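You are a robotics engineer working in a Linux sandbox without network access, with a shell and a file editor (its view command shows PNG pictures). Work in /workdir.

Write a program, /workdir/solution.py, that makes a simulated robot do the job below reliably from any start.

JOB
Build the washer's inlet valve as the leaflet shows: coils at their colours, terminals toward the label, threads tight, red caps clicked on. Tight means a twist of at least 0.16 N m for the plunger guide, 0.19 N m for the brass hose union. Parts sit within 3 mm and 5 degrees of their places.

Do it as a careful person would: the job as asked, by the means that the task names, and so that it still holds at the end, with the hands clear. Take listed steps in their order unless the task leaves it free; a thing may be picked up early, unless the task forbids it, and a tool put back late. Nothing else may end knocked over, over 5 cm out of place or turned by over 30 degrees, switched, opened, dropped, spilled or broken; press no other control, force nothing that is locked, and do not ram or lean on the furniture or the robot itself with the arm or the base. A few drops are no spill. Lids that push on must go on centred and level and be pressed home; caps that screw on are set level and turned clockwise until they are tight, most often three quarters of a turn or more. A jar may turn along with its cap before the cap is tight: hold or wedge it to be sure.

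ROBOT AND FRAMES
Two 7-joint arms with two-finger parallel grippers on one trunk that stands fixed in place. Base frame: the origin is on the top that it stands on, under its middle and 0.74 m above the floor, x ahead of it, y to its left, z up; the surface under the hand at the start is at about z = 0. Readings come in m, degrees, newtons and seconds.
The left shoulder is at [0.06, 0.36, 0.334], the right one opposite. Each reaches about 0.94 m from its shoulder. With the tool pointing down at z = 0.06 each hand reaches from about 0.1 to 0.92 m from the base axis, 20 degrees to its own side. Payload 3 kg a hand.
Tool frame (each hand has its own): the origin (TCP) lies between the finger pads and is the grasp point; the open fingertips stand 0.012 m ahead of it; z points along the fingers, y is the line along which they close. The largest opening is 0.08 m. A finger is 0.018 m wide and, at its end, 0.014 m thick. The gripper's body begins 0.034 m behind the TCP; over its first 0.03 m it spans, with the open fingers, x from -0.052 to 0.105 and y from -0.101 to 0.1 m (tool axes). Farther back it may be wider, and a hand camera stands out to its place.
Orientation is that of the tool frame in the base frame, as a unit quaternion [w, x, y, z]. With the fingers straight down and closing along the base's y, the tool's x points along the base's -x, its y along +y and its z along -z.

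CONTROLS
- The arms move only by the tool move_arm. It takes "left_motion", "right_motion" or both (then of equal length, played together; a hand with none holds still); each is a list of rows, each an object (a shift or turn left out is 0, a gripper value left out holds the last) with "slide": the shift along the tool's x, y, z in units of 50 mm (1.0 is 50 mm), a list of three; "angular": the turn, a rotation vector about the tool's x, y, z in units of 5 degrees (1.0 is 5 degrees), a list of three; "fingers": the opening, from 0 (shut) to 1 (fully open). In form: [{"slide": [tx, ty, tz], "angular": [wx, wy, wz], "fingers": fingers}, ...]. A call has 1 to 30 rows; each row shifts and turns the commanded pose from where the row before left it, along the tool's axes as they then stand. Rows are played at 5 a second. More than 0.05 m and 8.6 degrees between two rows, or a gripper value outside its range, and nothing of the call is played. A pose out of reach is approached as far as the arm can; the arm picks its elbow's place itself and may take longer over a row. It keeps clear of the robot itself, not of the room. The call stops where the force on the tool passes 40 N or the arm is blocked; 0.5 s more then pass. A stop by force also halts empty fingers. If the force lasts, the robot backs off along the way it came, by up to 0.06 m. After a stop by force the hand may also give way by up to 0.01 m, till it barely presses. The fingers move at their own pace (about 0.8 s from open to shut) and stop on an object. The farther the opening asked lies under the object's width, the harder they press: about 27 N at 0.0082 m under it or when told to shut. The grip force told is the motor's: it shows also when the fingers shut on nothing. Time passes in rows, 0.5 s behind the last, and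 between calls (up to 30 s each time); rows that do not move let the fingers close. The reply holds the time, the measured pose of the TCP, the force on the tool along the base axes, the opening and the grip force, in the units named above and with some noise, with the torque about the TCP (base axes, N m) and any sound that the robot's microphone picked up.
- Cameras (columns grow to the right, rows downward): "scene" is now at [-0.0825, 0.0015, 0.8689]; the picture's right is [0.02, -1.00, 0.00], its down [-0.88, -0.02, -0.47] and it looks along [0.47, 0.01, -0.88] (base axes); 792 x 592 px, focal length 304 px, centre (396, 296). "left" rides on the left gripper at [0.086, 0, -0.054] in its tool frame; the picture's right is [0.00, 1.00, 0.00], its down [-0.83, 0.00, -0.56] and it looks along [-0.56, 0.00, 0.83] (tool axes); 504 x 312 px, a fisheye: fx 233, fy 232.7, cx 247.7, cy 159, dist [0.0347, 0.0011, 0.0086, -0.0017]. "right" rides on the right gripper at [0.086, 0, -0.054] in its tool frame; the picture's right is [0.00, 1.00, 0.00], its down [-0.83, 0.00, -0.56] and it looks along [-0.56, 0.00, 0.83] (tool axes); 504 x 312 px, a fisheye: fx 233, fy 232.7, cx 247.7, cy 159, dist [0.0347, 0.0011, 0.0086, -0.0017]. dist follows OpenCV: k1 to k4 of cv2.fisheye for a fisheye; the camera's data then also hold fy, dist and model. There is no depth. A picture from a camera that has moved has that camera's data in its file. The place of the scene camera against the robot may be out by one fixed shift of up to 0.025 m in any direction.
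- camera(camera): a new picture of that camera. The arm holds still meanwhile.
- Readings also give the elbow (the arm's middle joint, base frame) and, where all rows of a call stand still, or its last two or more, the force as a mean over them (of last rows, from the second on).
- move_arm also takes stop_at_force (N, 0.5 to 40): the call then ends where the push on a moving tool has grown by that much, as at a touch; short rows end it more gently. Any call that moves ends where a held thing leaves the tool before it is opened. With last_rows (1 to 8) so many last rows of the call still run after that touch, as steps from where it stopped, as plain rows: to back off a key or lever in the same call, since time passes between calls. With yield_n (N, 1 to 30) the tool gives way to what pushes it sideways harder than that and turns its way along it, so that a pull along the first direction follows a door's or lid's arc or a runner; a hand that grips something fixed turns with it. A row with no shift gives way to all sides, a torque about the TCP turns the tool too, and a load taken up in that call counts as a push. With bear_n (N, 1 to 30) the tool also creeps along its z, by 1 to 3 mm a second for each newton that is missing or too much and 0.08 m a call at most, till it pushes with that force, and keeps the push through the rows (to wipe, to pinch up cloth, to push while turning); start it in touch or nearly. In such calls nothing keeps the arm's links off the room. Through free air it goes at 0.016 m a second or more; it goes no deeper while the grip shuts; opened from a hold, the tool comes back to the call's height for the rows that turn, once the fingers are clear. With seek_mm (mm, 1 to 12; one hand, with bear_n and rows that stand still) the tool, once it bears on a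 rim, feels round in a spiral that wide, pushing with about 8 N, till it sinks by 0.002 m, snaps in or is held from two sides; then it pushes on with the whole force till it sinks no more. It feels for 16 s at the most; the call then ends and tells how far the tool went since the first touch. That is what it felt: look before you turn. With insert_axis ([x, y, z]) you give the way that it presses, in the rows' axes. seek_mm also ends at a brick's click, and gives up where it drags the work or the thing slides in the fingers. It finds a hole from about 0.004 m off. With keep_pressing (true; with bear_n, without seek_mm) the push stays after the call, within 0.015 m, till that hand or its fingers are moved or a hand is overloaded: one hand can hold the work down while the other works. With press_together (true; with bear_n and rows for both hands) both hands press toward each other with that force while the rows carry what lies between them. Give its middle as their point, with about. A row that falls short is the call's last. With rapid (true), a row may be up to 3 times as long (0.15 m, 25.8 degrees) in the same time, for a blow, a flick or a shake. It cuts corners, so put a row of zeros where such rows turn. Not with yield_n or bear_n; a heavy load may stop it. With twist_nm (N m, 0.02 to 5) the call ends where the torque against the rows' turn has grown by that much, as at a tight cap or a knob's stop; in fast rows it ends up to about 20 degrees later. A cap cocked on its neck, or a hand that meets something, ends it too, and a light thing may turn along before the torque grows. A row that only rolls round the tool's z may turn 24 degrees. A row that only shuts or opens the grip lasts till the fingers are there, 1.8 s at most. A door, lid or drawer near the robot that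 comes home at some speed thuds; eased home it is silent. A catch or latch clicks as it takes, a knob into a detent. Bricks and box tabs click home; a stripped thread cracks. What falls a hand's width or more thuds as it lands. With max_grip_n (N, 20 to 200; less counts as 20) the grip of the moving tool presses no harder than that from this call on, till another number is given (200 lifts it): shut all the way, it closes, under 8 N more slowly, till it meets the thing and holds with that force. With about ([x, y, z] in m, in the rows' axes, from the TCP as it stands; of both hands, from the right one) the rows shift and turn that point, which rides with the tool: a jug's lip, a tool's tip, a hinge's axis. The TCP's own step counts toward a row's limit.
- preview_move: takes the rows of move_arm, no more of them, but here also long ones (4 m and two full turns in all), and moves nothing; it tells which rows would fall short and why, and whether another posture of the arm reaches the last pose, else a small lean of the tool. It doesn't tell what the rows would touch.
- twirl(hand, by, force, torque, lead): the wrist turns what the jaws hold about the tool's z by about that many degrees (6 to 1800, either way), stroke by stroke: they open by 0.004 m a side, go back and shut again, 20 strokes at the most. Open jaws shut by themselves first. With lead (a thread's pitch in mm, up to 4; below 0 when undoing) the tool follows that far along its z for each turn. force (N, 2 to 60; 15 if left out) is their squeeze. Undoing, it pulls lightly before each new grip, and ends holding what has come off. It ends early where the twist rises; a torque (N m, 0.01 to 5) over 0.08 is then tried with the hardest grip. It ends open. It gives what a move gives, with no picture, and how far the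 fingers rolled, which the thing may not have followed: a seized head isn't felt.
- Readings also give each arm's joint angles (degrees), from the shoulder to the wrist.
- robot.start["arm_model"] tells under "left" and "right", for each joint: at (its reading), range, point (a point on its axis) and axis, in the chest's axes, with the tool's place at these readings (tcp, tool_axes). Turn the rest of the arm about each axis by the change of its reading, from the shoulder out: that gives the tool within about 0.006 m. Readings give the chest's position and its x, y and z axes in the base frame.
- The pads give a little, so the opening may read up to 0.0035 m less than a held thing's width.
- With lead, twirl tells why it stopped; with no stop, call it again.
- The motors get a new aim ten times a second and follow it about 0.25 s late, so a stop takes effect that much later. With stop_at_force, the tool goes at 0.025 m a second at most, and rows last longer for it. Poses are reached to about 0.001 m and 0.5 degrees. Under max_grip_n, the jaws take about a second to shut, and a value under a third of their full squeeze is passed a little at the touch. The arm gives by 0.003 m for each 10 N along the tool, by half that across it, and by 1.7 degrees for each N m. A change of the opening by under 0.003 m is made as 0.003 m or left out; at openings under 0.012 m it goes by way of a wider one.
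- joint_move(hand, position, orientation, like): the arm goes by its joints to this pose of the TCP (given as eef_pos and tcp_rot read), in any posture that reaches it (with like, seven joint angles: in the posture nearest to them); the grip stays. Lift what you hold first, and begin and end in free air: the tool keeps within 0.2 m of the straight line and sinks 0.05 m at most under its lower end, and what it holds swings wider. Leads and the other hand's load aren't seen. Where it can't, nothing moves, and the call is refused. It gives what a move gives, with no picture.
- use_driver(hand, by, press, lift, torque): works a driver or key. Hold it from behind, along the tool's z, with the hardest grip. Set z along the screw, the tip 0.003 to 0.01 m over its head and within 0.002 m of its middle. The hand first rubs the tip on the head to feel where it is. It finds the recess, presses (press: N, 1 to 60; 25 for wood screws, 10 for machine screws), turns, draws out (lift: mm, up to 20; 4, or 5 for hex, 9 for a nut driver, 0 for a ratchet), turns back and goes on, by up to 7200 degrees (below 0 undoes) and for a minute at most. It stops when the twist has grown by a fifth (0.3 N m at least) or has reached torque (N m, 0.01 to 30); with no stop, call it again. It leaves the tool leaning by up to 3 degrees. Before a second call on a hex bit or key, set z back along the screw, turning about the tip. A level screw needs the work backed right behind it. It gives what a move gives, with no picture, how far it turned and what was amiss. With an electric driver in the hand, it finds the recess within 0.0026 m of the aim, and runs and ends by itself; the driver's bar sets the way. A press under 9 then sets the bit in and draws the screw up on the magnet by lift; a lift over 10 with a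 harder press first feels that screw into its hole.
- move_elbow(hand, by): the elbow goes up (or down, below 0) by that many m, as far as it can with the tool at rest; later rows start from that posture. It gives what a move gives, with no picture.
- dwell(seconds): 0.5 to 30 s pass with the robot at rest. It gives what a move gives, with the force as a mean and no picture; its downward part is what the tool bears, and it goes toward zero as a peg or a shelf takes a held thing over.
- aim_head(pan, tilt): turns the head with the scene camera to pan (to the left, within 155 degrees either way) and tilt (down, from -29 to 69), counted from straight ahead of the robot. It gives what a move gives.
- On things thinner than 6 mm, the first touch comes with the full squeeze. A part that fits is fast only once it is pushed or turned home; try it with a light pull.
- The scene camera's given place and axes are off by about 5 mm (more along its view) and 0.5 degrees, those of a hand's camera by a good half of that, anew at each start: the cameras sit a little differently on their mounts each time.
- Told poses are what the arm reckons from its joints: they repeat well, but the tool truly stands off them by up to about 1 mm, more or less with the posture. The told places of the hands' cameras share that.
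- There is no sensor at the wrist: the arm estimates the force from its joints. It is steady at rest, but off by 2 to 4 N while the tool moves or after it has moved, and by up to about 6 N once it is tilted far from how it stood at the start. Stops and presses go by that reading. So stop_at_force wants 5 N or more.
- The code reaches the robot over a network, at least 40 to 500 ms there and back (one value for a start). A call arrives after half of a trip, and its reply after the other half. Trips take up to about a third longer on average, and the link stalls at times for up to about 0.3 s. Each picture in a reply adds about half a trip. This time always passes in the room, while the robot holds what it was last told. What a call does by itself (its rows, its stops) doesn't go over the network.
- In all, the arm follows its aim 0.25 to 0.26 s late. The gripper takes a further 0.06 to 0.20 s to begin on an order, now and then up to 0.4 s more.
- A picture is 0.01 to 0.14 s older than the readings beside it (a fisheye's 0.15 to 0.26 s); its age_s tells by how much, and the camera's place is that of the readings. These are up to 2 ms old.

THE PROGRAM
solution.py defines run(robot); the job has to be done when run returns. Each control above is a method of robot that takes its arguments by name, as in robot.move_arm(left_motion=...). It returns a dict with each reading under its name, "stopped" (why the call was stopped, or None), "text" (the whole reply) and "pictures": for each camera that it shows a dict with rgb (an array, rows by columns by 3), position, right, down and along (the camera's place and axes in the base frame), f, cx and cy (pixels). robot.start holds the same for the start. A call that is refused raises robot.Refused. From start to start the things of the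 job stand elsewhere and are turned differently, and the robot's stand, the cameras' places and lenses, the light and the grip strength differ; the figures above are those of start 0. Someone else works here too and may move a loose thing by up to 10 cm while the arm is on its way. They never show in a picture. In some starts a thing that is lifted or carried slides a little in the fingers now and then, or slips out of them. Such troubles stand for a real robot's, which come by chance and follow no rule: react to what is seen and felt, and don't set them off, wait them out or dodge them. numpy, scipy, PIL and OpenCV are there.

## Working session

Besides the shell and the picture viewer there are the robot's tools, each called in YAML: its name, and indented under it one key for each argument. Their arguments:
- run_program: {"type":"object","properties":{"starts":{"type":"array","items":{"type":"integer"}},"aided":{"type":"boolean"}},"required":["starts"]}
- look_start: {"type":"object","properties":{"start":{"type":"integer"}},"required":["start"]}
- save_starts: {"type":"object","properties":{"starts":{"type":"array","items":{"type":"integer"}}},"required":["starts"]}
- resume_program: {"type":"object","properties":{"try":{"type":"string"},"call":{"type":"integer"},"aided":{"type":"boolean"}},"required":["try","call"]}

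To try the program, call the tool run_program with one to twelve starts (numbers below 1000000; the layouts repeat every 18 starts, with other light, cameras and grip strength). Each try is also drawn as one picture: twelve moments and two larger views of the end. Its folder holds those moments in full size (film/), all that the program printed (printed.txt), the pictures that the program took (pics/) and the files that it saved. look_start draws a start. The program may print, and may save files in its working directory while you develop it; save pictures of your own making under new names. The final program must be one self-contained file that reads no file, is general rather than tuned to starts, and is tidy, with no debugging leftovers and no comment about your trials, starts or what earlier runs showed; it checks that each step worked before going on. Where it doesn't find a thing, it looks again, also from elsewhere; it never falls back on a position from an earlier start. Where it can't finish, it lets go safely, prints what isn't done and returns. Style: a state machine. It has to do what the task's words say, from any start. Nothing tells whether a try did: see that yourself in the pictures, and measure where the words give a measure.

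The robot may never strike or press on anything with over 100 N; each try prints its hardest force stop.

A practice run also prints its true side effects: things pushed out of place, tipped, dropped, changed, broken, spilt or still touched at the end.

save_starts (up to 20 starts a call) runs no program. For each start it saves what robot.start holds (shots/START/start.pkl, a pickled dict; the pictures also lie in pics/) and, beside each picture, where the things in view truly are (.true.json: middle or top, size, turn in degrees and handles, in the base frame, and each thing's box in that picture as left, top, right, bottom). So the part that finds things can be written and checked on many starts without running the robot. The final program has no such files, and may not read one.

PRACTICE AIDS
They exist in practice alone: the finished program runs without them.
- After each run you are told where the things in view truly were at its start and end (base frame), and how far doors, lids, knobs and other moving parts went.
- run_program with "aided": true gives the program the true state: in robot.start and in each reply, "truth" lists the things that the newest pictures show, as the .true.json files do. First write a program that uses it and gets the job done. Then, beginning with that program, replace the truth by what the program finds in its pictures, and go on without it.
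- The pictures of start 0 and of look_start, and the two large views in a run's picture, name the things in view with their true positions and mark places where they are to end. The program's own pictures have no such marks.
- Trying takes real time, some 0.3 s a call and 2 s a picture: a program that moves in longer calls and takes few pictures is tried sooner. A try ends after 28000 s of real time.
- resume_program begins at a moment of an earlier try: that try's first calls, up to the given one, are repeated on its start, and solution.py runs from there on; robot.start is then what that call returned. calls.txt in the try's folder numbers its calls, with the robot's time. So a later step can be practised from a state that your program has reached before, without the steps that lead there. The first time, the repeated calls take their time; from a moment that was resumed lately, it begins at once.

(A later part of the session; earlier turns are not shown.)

View /workdir/w/a.png

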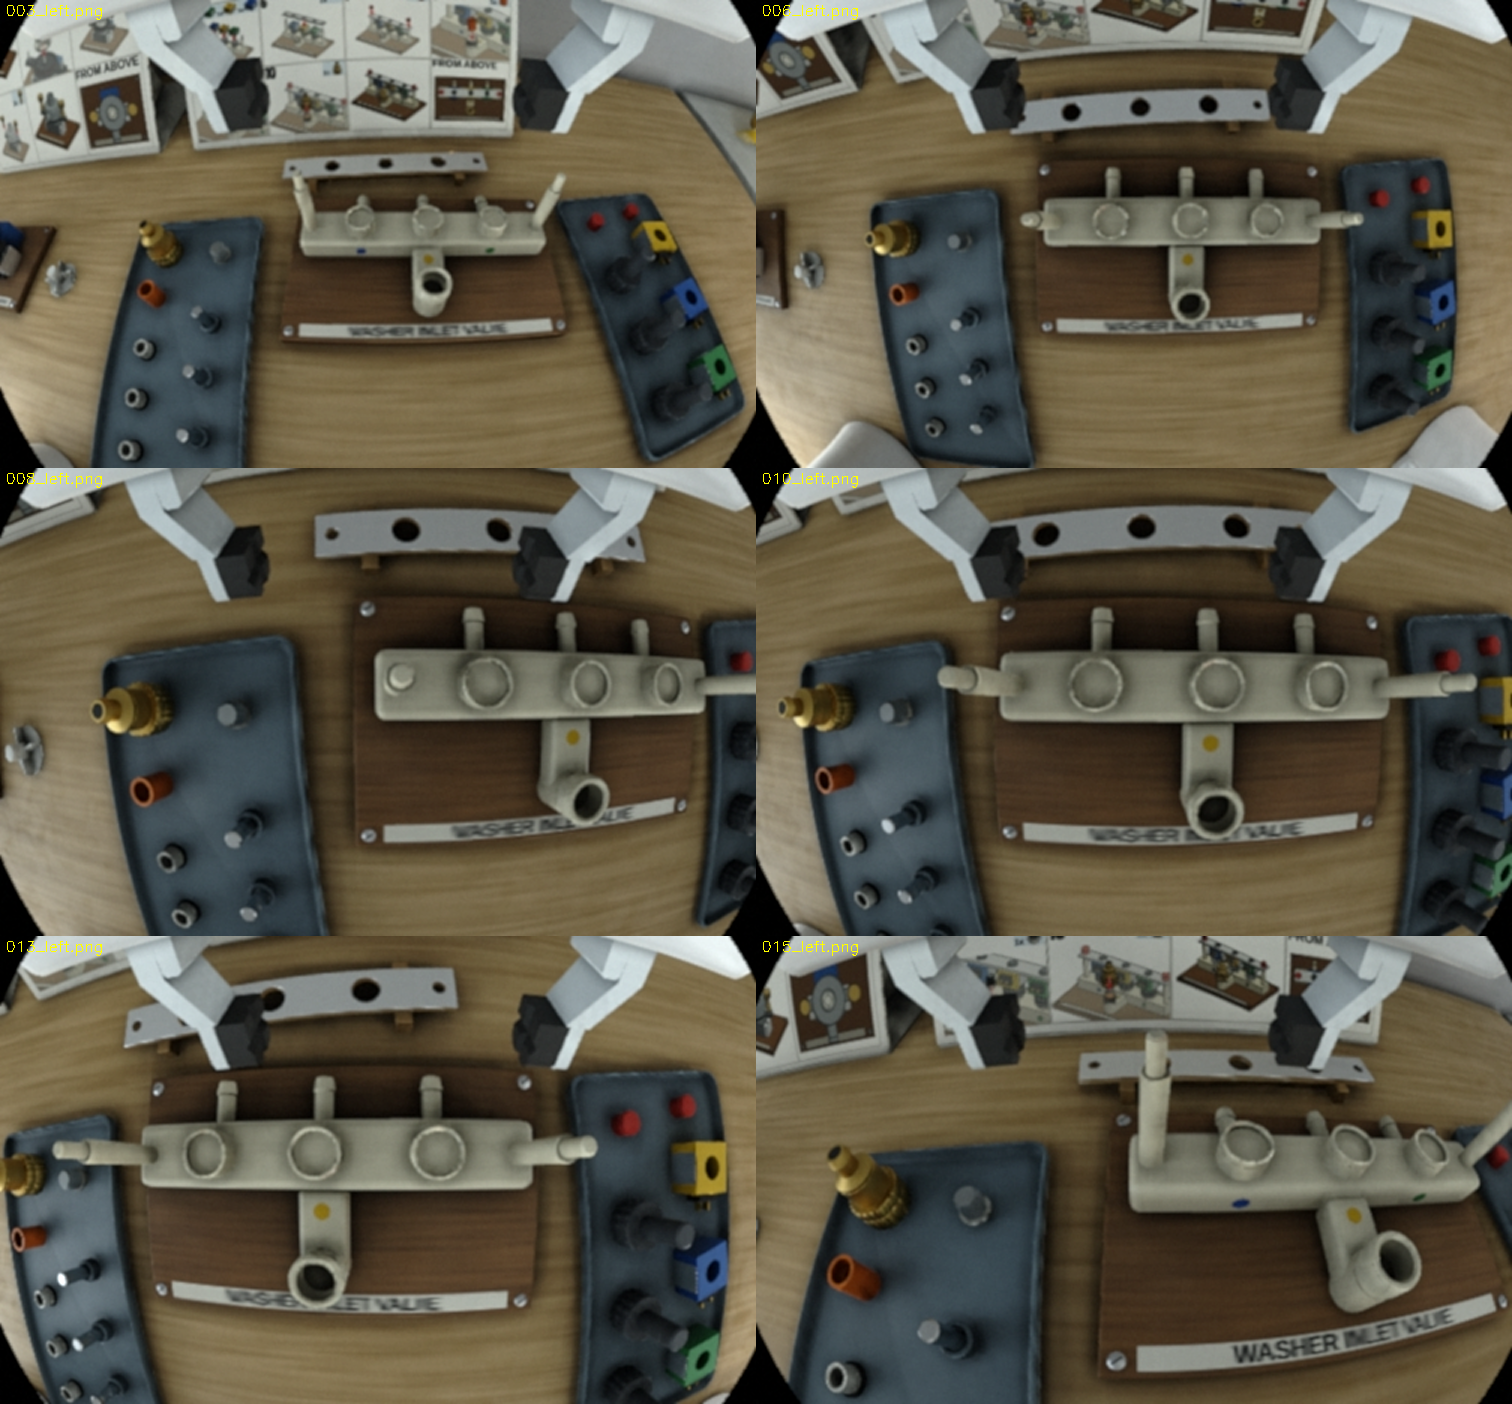

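View /workdir/w/b.png

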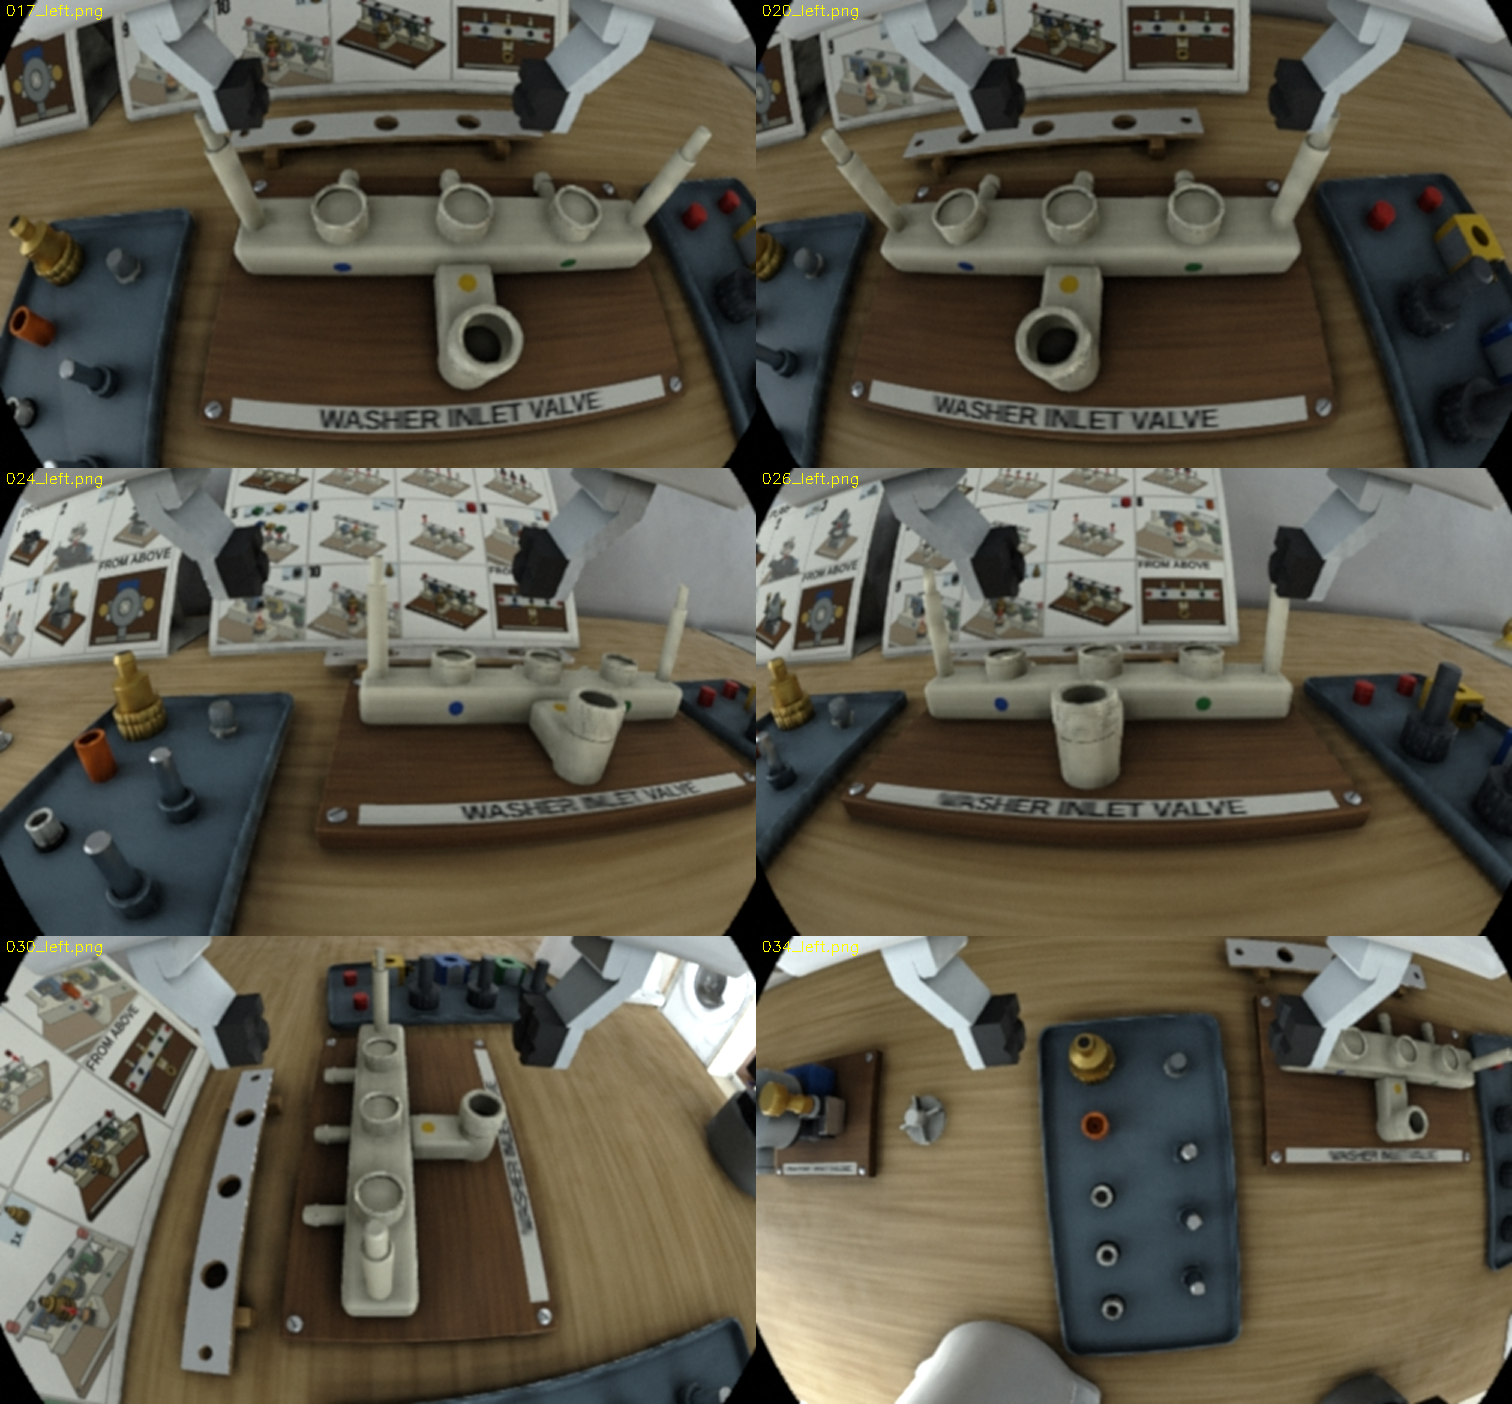

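View /workdir/w/c.png

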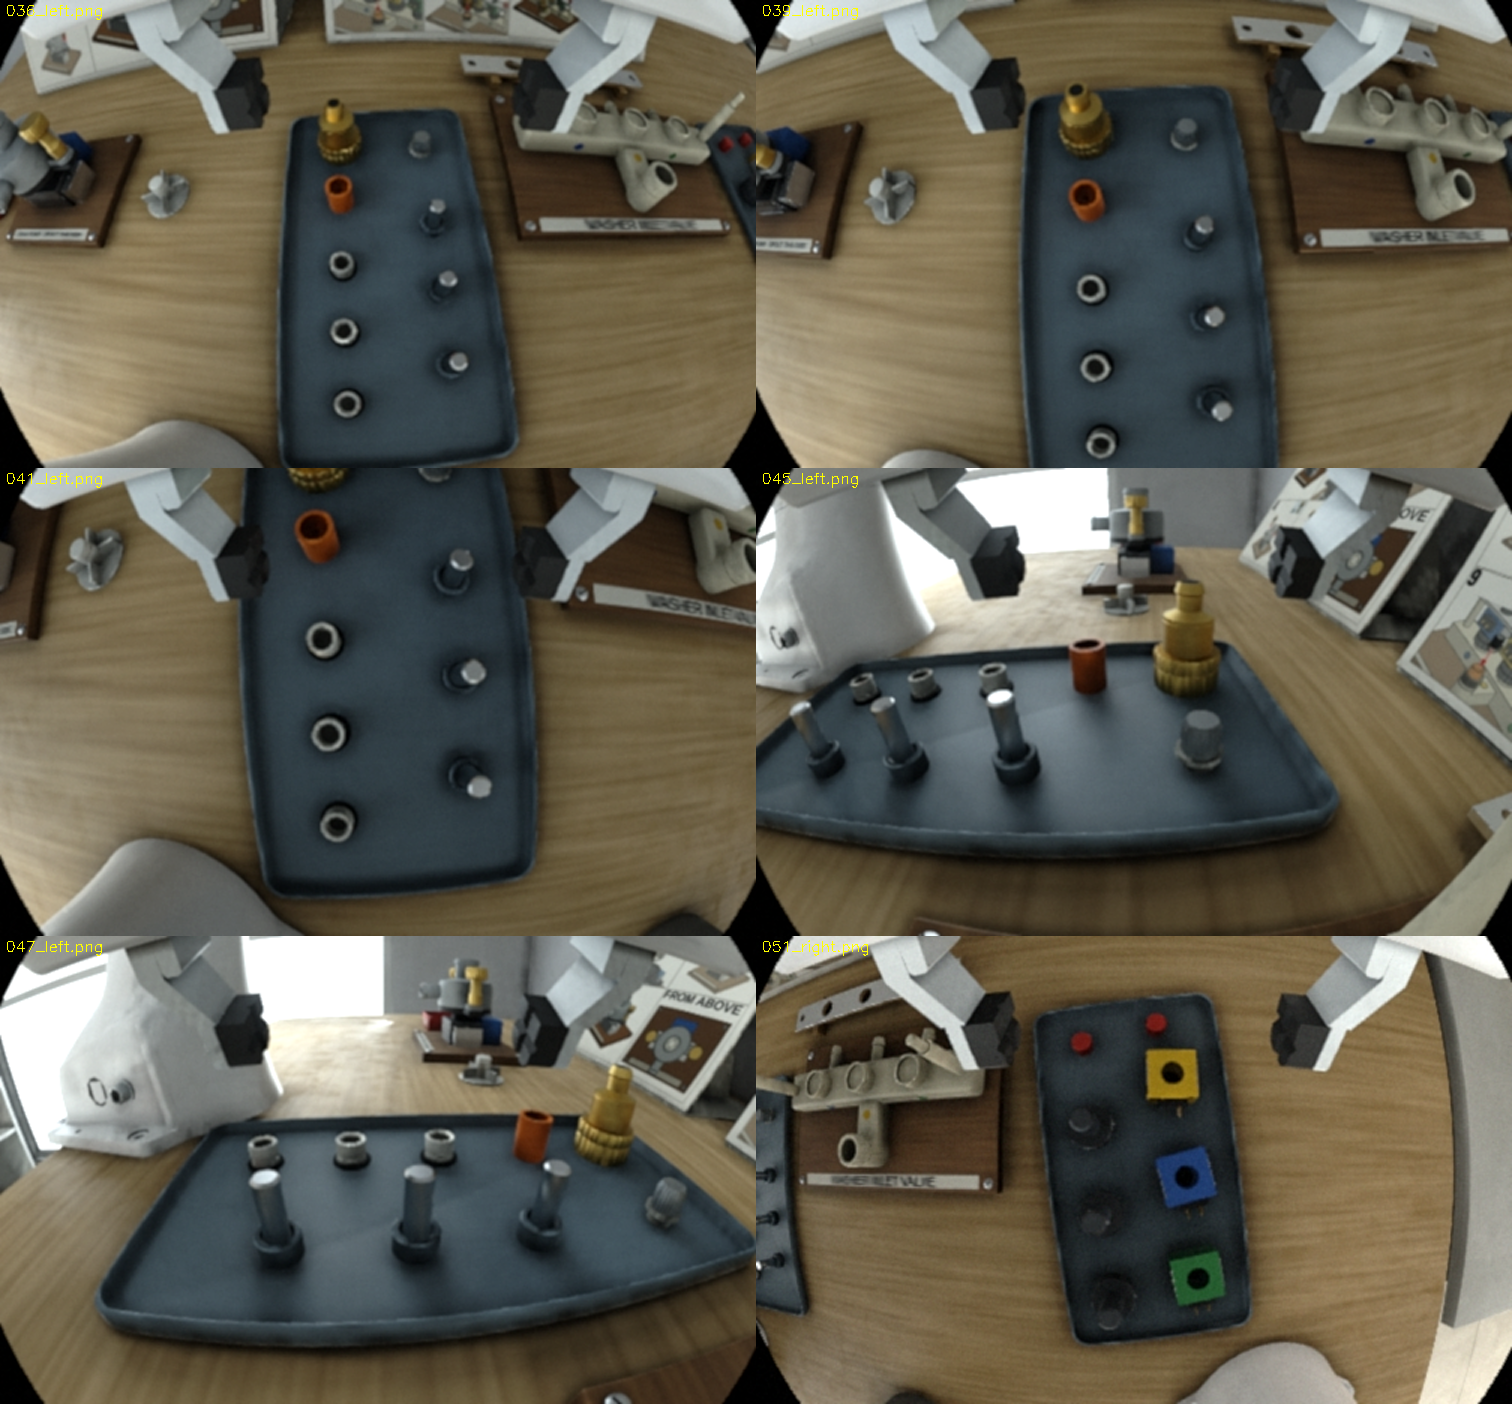

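View /workdir/w/d.png

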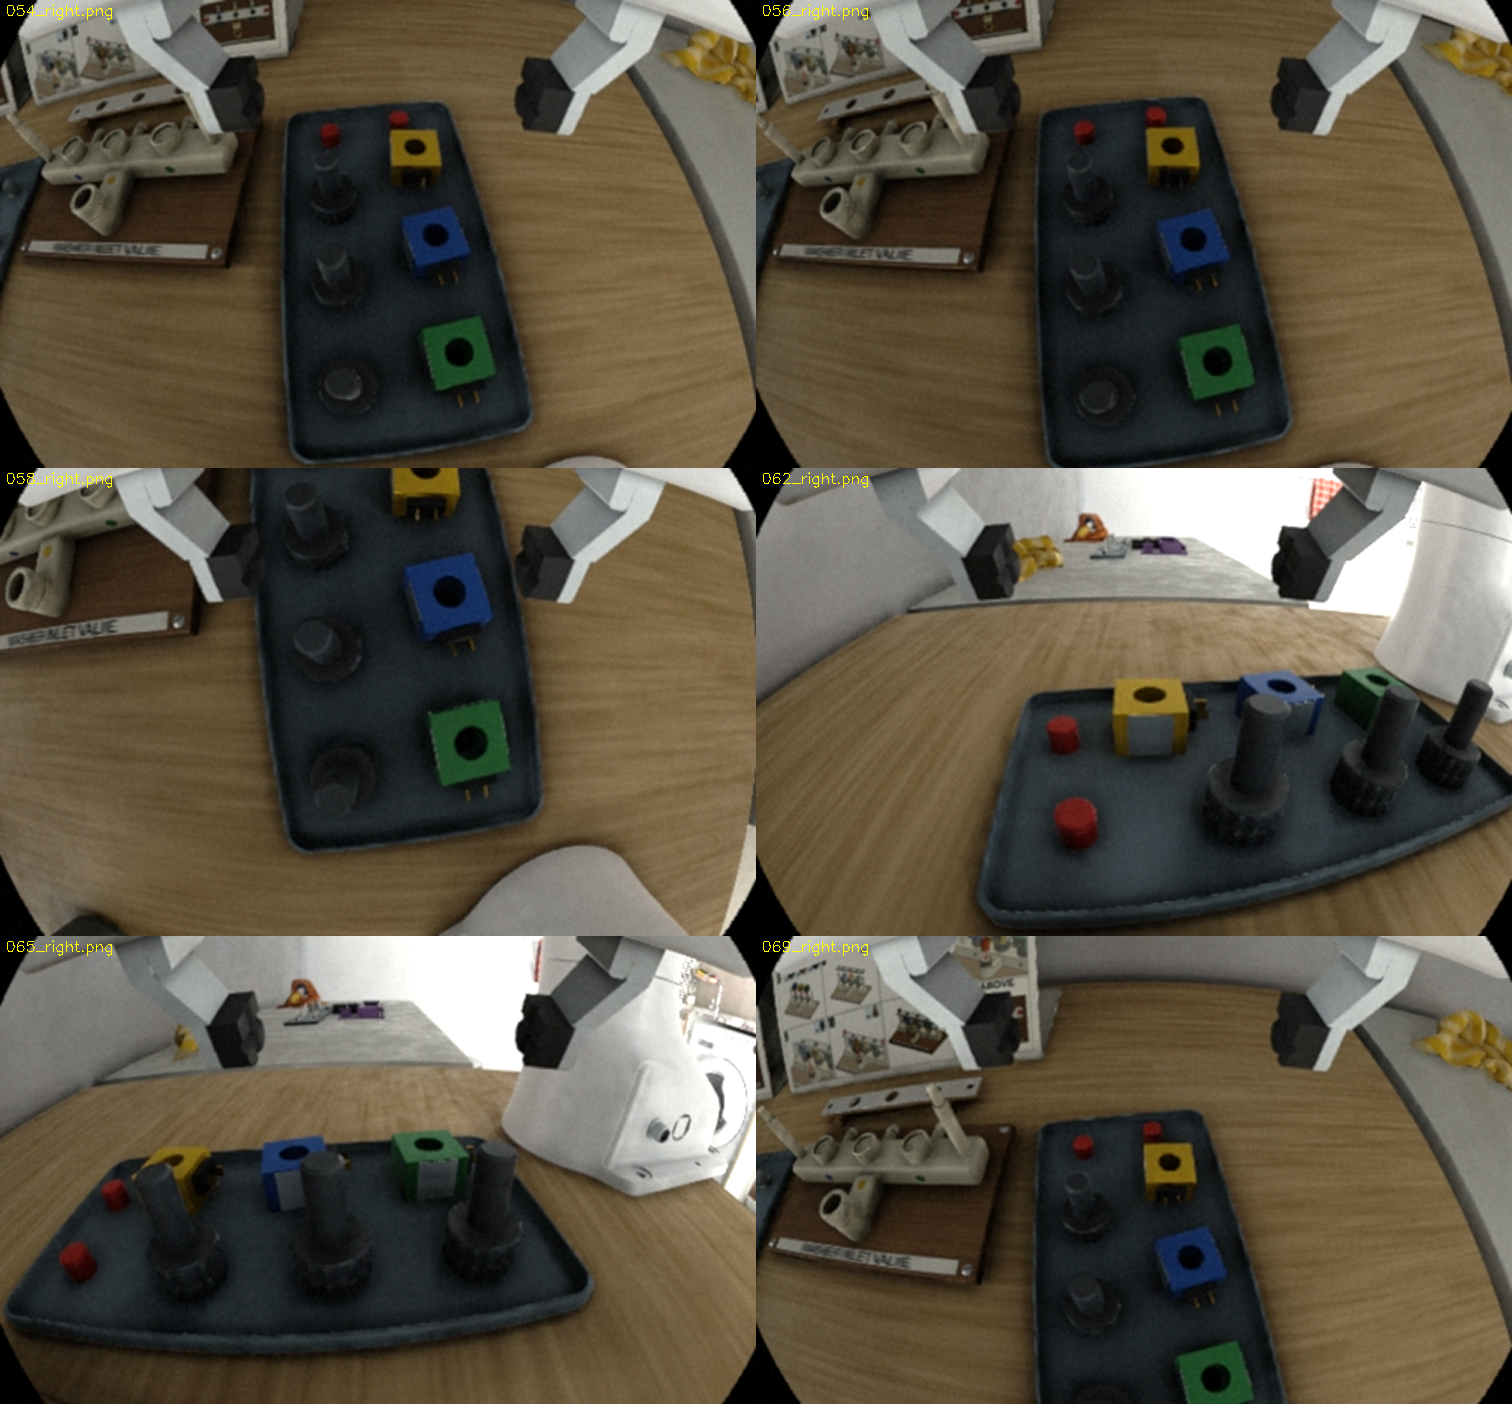

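```bash
cd /workdir; cat > w/geo.py <<'E'
import numpy as np, cv2, json, glob
from scipy.spatial.transform import Rotation as Rot
class Cam:
    def __init__(s,d,rgb=None):
        s.pos=np.array(d['position'],float)
        M=np.array([d['right'],d['down'],d['along']],float)
        u,_,v=np.linalg.svd(M); s.M=u@v
        s.fx=d['f'];s.fy=d.get('fy',d['f']);s.cx=d['cx'];s.cy=d['cy']
        s.k=np.array(d['dist']) if d.get('model')=='fisheye' else None
        s.rgb=rgb
    def proj(s,P):
        q=(np.asarray(P,float)-s.pos)@s.M.T
        if s.k is None:
            return np.stack([s.fx*q[...,0]/q[...,2]+s.cx,s.fy*q[...,1]/q[...,2]+s.cy],-1)
        r=np.hypot(q[...,0],q[...,1])+1e-12;t=np.arctan2(r,q[...,2]);t2=t*t
        d=t*(1+t2*(s.k[0]+t2*(s.k[1]+t2*(s.k[2]+t2*s.k[3]))))/r
        return np.stack([s.fx*q[...,0]*d+s.cx,s.fy*q[...,1]*d+s.cy],-1)
    def ray(s,uv):
        uv=np.asarray(uv,float)
        x=(uv[...,0]-s.cx)/s.fx;y=(uv[...,1]-s.cy)/s.fy
        if s.k is None: d=np.stack([x,y,np.ones_like(x)],-1)
        else:
            r=np.hypot(x,y)+1e-12;t=r.copy()
            for _ in range(12):
                t2=t*t;t=r/(1+t2*(s.k[0]+t2*(s.k[1]+t2*(s.k[2]+t2*s.k[3]))))
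            d=np.stack([x/r*np.sin(t),y/r*np.sin(t),np.cos(t)],-1)
        d=d@s.M
        return d/np.linalg.norm(d,axis=-1,keepdims=True)
    def onz(s,uv,z):
        d=s.ray(uv);return s.pos+d*((z-s.pos[2])/d[...,2])[...,None]
    def sample(s,P,img=None):
        uv=s.proj(P).astype(np.float32)
        return cv2.remap(s.rgb if img is None else img,uv[...,0],uv[...,1],cv2.INTER_CUBIC)
def load(f):
    f=f.rsplit('.',1)[0] if f.endswith(('.png','.json')) else f
    return Cam(json.load(open(f+'.json')),cv2.imread(f+'.png')[...,::-1].copy())
def tri(cams,uvs):
    A=np.zeros((3,3));b=np.zeros(3)
    for c,uv in zip(cams,uvs):
        d=c.ray(uv);Q=np.eye(3)-np.outer(d,d);A+=Q;b+=Q@c.pos
    p=np.linalg.solve(A,b)
    return p,[np.round(c.proj(p)-uv,1).tolist() for c,uv in zip(cams,uvs)]
E
python3 - <<'E'
import sys;sys.path.insert(0,'w')
from geo import *
C={n:load(f'runs/004_start9/pics/{n:03d}_left') for n in (3,6,8,10,13,15,17,20,24,26,30,34,36,39,41,45,47)}
off={3:(0,0),6:(756,0),8:(0,468),10:(756,468),13:(0,936),15:(756,936),17:(0,0),20:(756,0),24:(0,468),26:(756,468),30:(0,936),34:(756,936),36:(0,0),39:(756,0),41:(0,468),45:(756,468),47:(0,936)}
def T(name,d):
    cams=[C[n] for n in d];uv=[np.array([503-((p[0]-off[n][0]+0.5)/1.5-0.5),311-((p[1]-off[n][1]+0.5)/1.5-0.5)]) for n,p in d.items()]
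    p,e=tri(cams,uv);print(name,np.round(p,4),np.abs(e).max());return p
T('screw FL',{3:(288,330),6:(1047,326),8:(368,835),10:(1009,832),13:(161,1289),15:(1115,1361),17:(212,410),20:(857,390),24:(337,815),26:(855,789),30:(545,1316)})
T('screw FR',{3:(561,324),6:(1311,321),8:(681,805),10:(1367,821),13:(520,1300),17:(676,383),20:(1323,406),26:(1353,797),30:(479,1043)})
T('screw BL',{6:(1045,170),8:(367,608),10:(1008,613),13:(158,1088),15:(1124,1120),17:(259,186),30:(294,1324)})
T('screw BR',{6:(1312,171),8:(685,627),10:(1371,622),13:(524,1083),17:(608,189),20:(1272,188),30:(331,1042)})
T('seat L',{6:(1109,220),8:(487,683),10:(1095,685),13:(204,1153),15:(1247,1143),17:(339,206),20:(955,208),24:(453,653),30:(379,1194)})
T('seat M',{6:(1190,220),8:(592,684),10:(1218,685),13:(315,1153),15:(1352,1144),17:(467,205),20:(1070,207),24:(545,655),26:(1101,649),30:(380,1108)})
T('seat R',{6:(1269,220),8:(669,685),10:(1328,685),13:(440,1152),17:(579,206),20:(1197,205),26:(1203,649),30:(380,1048)})
T('inlet',{6:(1190,304),8:(590,801),10:(1217,813),13:(314,1281),15:(1397,1260),17:(492,337),20:(1046,341),24:(599,698),26:(1086,693),30:(485,1105)})
T('post L top',{8:(401,676),10:(946,678),13:(58,1149),15:(1156,1037),17:(200,118),20:(829,133),24:(377,557)})
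T('post R top',{10:(1471,682),13:(590,1145),17:(703,131),24:(683,586)})
T('blue',{3:(361,250),15:(1241,1203),17:(342,267),20:(965,265),24:(456,708),26:(1001,703)})
T('green',{3:(490,250),15:(1419,1197),17:(568,263),20:(1193,267),26:(1203,703)})
T('yellow',{8:(573,737),10:(1210,743),13:(321,1211),15:(1354,1215),17:(467,283),20:(1069,284),30:(428,1127)})
T('bar hole M',{6:(1140,106),8:(500,529),10:(1141,526),17:(386,122),20:(1043,127),30:(229,1186)})
T('bar hole L',{6:(1071,111),8:(405,529),10:(1045,533),17:(303,125),30:(214,1274)})
T('bar hole R',{6:(1208,104),10:(1237,526),13:(366,990),17:(468,121),20:(1124,122),30:(245,1117)})
T('bar small R',{6:(1257,104),8:(631,541),13:(439,987),20:(1186,120),30:(255,1078)})
T('bar small L',{8:(332,534),13:(136,1026),15:(1093,1065),20:(918,142),30:(205,1353)})
T('diaph1',{34:(1112,1308),36:(347,404),39:(1100,444),41:(337,826),47:(262,1143)})
E
```

```text
screw FL [0.2775 0.1144 0.013 ] 4.8
screw FR [ 0.2772 -0.1197  0.0128] 2.7
screw BL [0.4114 0.1142 0.0113] 3.6
screw BR [ 0.4109 -0.1203  0.0111] 2.3
seat L [0.3664 0.0554 0.0488] 4.6
seat M [ 0.3663 -0.0027  0.0491] 4.1
seat R [ 0.3664 -0.0613  0.0488] 3.4
inlet [ 0.3047 -0.0025  0.0515] 5.1
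post L top [0.3671 0.0993 0.1036] 2.4
post R top [ 0.3675 -0.1049  0.104 ] 1.1
blue [0.3488 0.0546 0.0243] 0.6
green [ 0.3484 -0.061   0.0244] 0.5
yellow [ 0.3364 -0.0025  0.0299] 4.1
bar hole M [0.4627 0.0333 0.0176] 2.8
bar hole L [0.4594 0.0916 0.0183] 3.2
bar hole R [ 0.4651 -0.0247  0.0181] 2.5
bar small R [ 0.4681 -0.0686  0.0171] 2.2
bar small L [0.4571 0.1358 0.0176] 2.8
diaph1 [0.1586 0.2469 0.0189] 2.7
```

```bash
cd /workdir; cat > w/ba0.py <<'E'
import sys;sys.path.insert(0,'w')
from geo import *
from scipy.optimize import least_squares
import copy
C={n:load(f'runs/004_start9/pics/{n:03d}_left') for n in (3,6,8,10,13,15,17,20,24,26,30,34,36,39,41,45,47)}
off={3:(0,0),6:(756,0),8:(0,468),10:(756,468),13:(0,936),15:(756,936),17:(0,0),20:(756,0),24:(0,468),26:(756,468),30:(0,936),34:(756,936),36:(0,0),39:(756,0),41:(0,468),45:(756,468),47:(0,936)}
D={}
def T(name,d): D[name]={n:np.array([503-((p[0]-off[n][0]+0.5)/1.5-0.5),311-((p[1]-off[n][1]+0.5)/1.5-0.5)]) for n,p in d.items()}
T('screw FL',{3:(288,330),6:(1047,326),8:(368,835),10:(1009,832),13:(161,1289),15:(1115,1361),17:(212,410),20:(857,390),24:(337,815),26:(855,789),30:(545,1316)})
T('screw FR',{3:(561,324),6:(1311,321),8:(681,805),10:(1367,821),13:(520,1300),17:(676,383),20:(1323,406),26:(1353,797),30:(479,1043)})
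T('screw BL',{6:(1045,170),8:(367,608),10:(1008,613),13:(158,1088),15:(1124,1120),17:(259,186),30:(294,1324)})
T('screw BR',{6:(1312,171),8:(685,627),10:(1371,622),13:(524,1083),17:(608,189),20:(1272,188),30:(331,1042)})
T('seat L',{6:(1109,220),8:(487,683),10:(1095,685),13:(204,1153),15:(1247,1143),17:(339,206),20:(955,208),24:(453,653),30:(379,1194)})
T('seat M',{6:(1190,220),8:(592,684),10:(1218,685),13:(315,1153),15:(1352,1144),17:(467,205),20:(1070,207),24:(545,655),26:(1101,649),30:(380,1108)})
T('seat R',{6:(1269,220),8:(669,685),10:(1328,685),13:(440,1152),17:(579,206),20:(1197,205),26:(1203,649),30:(380,1048)})
T('inlet',{6:(1190,304),8:(590,801),10:(1217,813),13:(314,1281),15:(1397,1260),17:(492,337),20:(1046,341),24:(599,698),26:(1086,693),30:(485,1105)})
T('post L top',{8:(401,676),10:(946,678),13:(58,1149),15:(1156,1037),17:(200,118),20:(829,133),24:(377,557)})
T('post R top',{10:(1471,682),13:(590,1145),17:(703,131),24:(683,586)})
T('blue',{3:(361,250),15:(1241,1203),17:(342,267),20:(965,265),24:(456,708),26:(1001,703)})
T('green',{3:(490,250),15:(1419,1197),17:(568,263),20:(1193,267),26:(1203,703)})
T('yellow',{8:(573,737),10:(1210,743),13:(321,1211),15:(1354,1215),17:(467,283),20:(1069,284),30:(428,1127)})
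T('bar hole M',{6:(1140,106),8:(500,529),10:(1141,526),17:(386,122),20:(1043,127),30:(229,1186)})
T('bar hole L',{6:(1071,111),8:(405,529),10:(1045,533),17:(303,125),30:(214,1274)})
T('bar hole R',{6:(1208,104),10:(1237,526),13:(366,990),17:(468,121),20:(1124,122),30:(245,1117)})
T('bar small R',{6:(1257,104),8:(631,541),13:(439,987),20:(1186,120),30:(255,1078)})
T('bar small L',{8:(332,534),13:(136,1026),15:(1093,1065),20:(918,142),30:(205,1353)})
T('diaph1',{34:(1112,1308),36:(347,404),39:(1100,444),41:(337,826),47:(262,1143)})
T('diaph3',{34:(1101,1195),36:(341,263),39:(1091,288),41:(322,639),47:(438,1136),45:(993,670)})
T('pl3',{34:(1189,1151),36:(437,205),39:(1204,224),41:(461,559),47:(556,1168),45:(1000,697),24:(160,755)})
T('union',{34:(1087,1042),36:(335,105),39:(1078,90),47:(620,1069),45:(1188,584),24:(123,655),8:(97,711)})
def corr(c,x):
    c=copy.copy(c);c.pos=c.pos+c.M.T@x[:3];c.M=Rot.from_rotvec(x[3:6]).as_matrix().T@c.M
    if len(x)>6: c.cx+=x[6];c.cy+=x[7];c.fx*=1+x[8];c.fy*=1+x[8]
    return c
if __name__=='__main__':
  for nx in (6,9):
    P0=np.array([tri([C[n] for n in d],list(d.values()))[0] for d in D.values()])
    def res(x):
        CC={n:corr(c,x[:nx]) for n,c in C.items()};P=x[nx:].reshape(-1,3)
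        return np.concatenate([CC[n].proj(p)-uv for p,d in zip(P,D.values()) for n,uv in d.items()])
    r=least_squares(res,np.r_[np.zeros(nx),P0.ravel()],loss='soft_l1',x_scale='jac')
    print(r.x[:3]*1000,np.degrees(r.x[3:6]),r.x[6:nx],np.std(r.fun))
    for k,p in zip(D,r.x[nx:].reshape(-1,3)): print(k,np.round(p*1000,1))
E
python3 w/ba0.py
```

```text
[ 3.01002215 -1.41987051 -0.58859161] [-0.12316212  0.11530333 -0.16194343] [] 0.5706717871322413
screw FL [276.5 117.5  12.4]
screw FR [ 277.2 -116.9   12.7]
screw BL [410.9 117.6  11.8]
screw BR [ 411.2 -117.4   10.8]
seat L [366.   58.6  48.3]
seat M [3.66e+02 3.00e-01 4.86e+01]
seat R [366.4 -58.2  48.5]
inlet [3.041e+02 2.000e-01 5.100e+01]
post L top [365.7 102.9 103.6]
post R top [ 366.9 -102.   103.9]
blue [347.7  58.1  23.8]
green [347.8 -57.6  24. ]
yellow [336.1   0.4  29.7]
bar hole M [462.5  36.9  17.9]
bar hole L [458.7  95.1  19.4]
bar hole R [465.2 -21.2  18.2]
bar small R [468.5 -65.2  17.3]
bar small L [456.3 139.1  18.4]
diaph1 [155.9 250.2  16.1]
diaph3 [247.3 256.6  16.4]
pl3 [279.8 192.8  36.6]
union [351.6 262.9  58.5]
[ 2.80378571 -1.37362479  0.04362514] [-0.21492465 -0.17434923 -0.16472061] [-1.39558445  0.38581622 -0.00321364] 0.5651272824549558
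screw FL [276.5 117.5  12.4]
screw FR [ 277.1 -116.9   12.8]
screw BL [410.9 117.6  12. ]
screw BR [ 411.3 -117.5   10.9]
seat L [366.   58.6  48.3]
seat M [3.66e+02 3.00e-01 4.86e+01]
seat R [366.4 -58.2  48.6]
inlet [3.041e+02 2.000e-01 5.100e+01]
post L top [365.7 102.8 103.5]
post R top [ 366.9 -101.9  104. ]
blue [347.8  58.1  23.8]
green [347.7 -57.6  24. ]
yellow [3.361e+02 3.000e-01 2.970e+01]
bar hole M [462.6  36.9  18. ]
bar hole L [458.6  95.2  19.6]
bar hole R [465.3 -21.2  18.2]
bar small R [468.7 -65.2  17.4]
bar small L [456.2 139.1  18.7]
diaph1 [155.9 250.2  16.1]
diaph3 [247.3 256.6  16.4]
pl3 [279.9 192.9  36.6]
union [351.6 263.   58.6]
```

```bash
cd /workdir; cat >> w/geo.py <<'E'
import copy
def corr(c,x):
    c=copy.copy(c);c.pos=c.pos+c.M.T@x[:3];c.M=Rot.from_rotvec(x[3:6]).as_matrix().T@c.M
    return c
def plane(c,o,u,v,ur,vr,s=8,gain=1.6,grid=5,gamma=1.0):
    """rectify onto plane o+a*u+b*v; ranges in mm; s px per mm"""
    a=np.arange(ur[0],ur[1],1/s);b=np.arange(vr[1],vr[0],-1/s)
    P=np.array(o)+a[None,:,None]*np.array(u)/1000+b[:,None,None]*np.array(v)/1000
    im=c.sample(P)
    im=(255*np.clip(im*gain/255,0,1)**gamma).astype(np.uint8)[...,::-1].copy()
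    ov=im.copy()
    for t in range(int(np.ceil(ur[0]/grid))*grid,int(ur[1]),grid):
        x=int((t-ur[0])*s);cv2.line(ov,(x,0),(x,9999),(0,255,255) if t%10==0 else (255,255,0),1)
    for t in range(int(np.ceil(vr[0]/grid))*grid,int(vr[1]),grid):
        y=int((vr[1]-t)*s);cv2.line(ov,(0,y),(9999,y),(0,255,255) if t%10==0 else (255,255,0),1)
    im=cv2.addWeighted(im,0.8,ov,0.2,0)
    for t in range(int(np.ceil(ur[0]/10))*10,int(ur[1]),10): cv2.putText(im,str(t),(int((t-ur[0])*s),12),0,0.4,(0,255,255),1)
    for t in range(int(np.ceil(vr[0]/10))*10,int(vr[1]),10): cv2.putText(im,str(t),(0,int((vr[1]-t)*s)),0,0.4,(0,255,255),1)
    return im
def side(c,xy,ur,vr,**k):
    d=np.array(xy)-c.pos[:2];d/=np.linalg.norm(d)
    return plane(c,[xy[0],xy[1],0],[d[1],-d[0],0],[0,0,1],ur,vr,**k)
def top(c,p,r,**k): return plane(c,p,[0,-1,0],[1,0,0],(-r,r),(-r,r),**k)
def tile(ims,cols):
    h=max(i.shape[0] for i in ims);w=max(i.shape[1] for i in ims)
    t=[np.pad(i,((0,h-i.shape[0]+2),(0,w-i.shape[1]+2),(0,0))) for i in ims]
    while len(t)%cols: t.append(t[0]*0)
    return np.vstack([np.hstack(t[i:i+cols]) for i in range(0,len(t),cols)])
E
python3 - <<'E'
import sys;sys.path.insert(0,'w')
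from geo import *
x=np.r_[0.00301,-0.00142,-0.00059,np.radians([-0.123,0.115,-0.162])]
C={n:corr(load(f'runs/004_start9/pics/{n:03d}_left'),x) for n in (3,6,8,10,13,15,17,20,24,26,30,34,36,39,41,45,47)}
for c in C.values(): c.pos=c.pos+[0,0,0.0012]
ims=[side(C[47],(.2473,.2566),(-22,22),(-8,68)),side(C[45],(.2798,.1928),(-22,22),(-8,68)),side(C[45],(.3516,.2629),(-22,22),(-8,68)),side(C[45],(.2995,.2602),(-22,22),(-8,68)),side(C[45],(.349,.197),(-22,22),(-8,68)),
 side(C[26],(.3041,0.0002),(-22,22),(0,76)),side(C[26],(.3664,-.0582),(-22,22),(0,76)),side(C[26],(.3669,-.102),(-22,22),(34,110))]
cv2.imwrite('w/a.png',tile(ims,4))
ims=[top(C[10],(.366,.0003,.0497),22),top(C[13],(.366,-.0582,.0497),22),top(C[20],(.3041,.0002,.052),22),top(C[8],(.3657,.1029,.105),22),
top(C[41],(.2015,.2535,.0175),22),top(C[34],(.2995,.2602,.029),22),top(C[34],(.349,.197,.025),22),top(C[34],(.3516,.2629,.06),22),
top(C[10],(.4625,.0369,.019),22),top(C[13],(.4685,-.0652,.019),22),top(C[41],(.229,.189,.038),22),top(C[41],(.229,.189,.014),22)]
cv2.imwrite('w/b.png',tile(ims,4))
E
```

```text
(no output)
```

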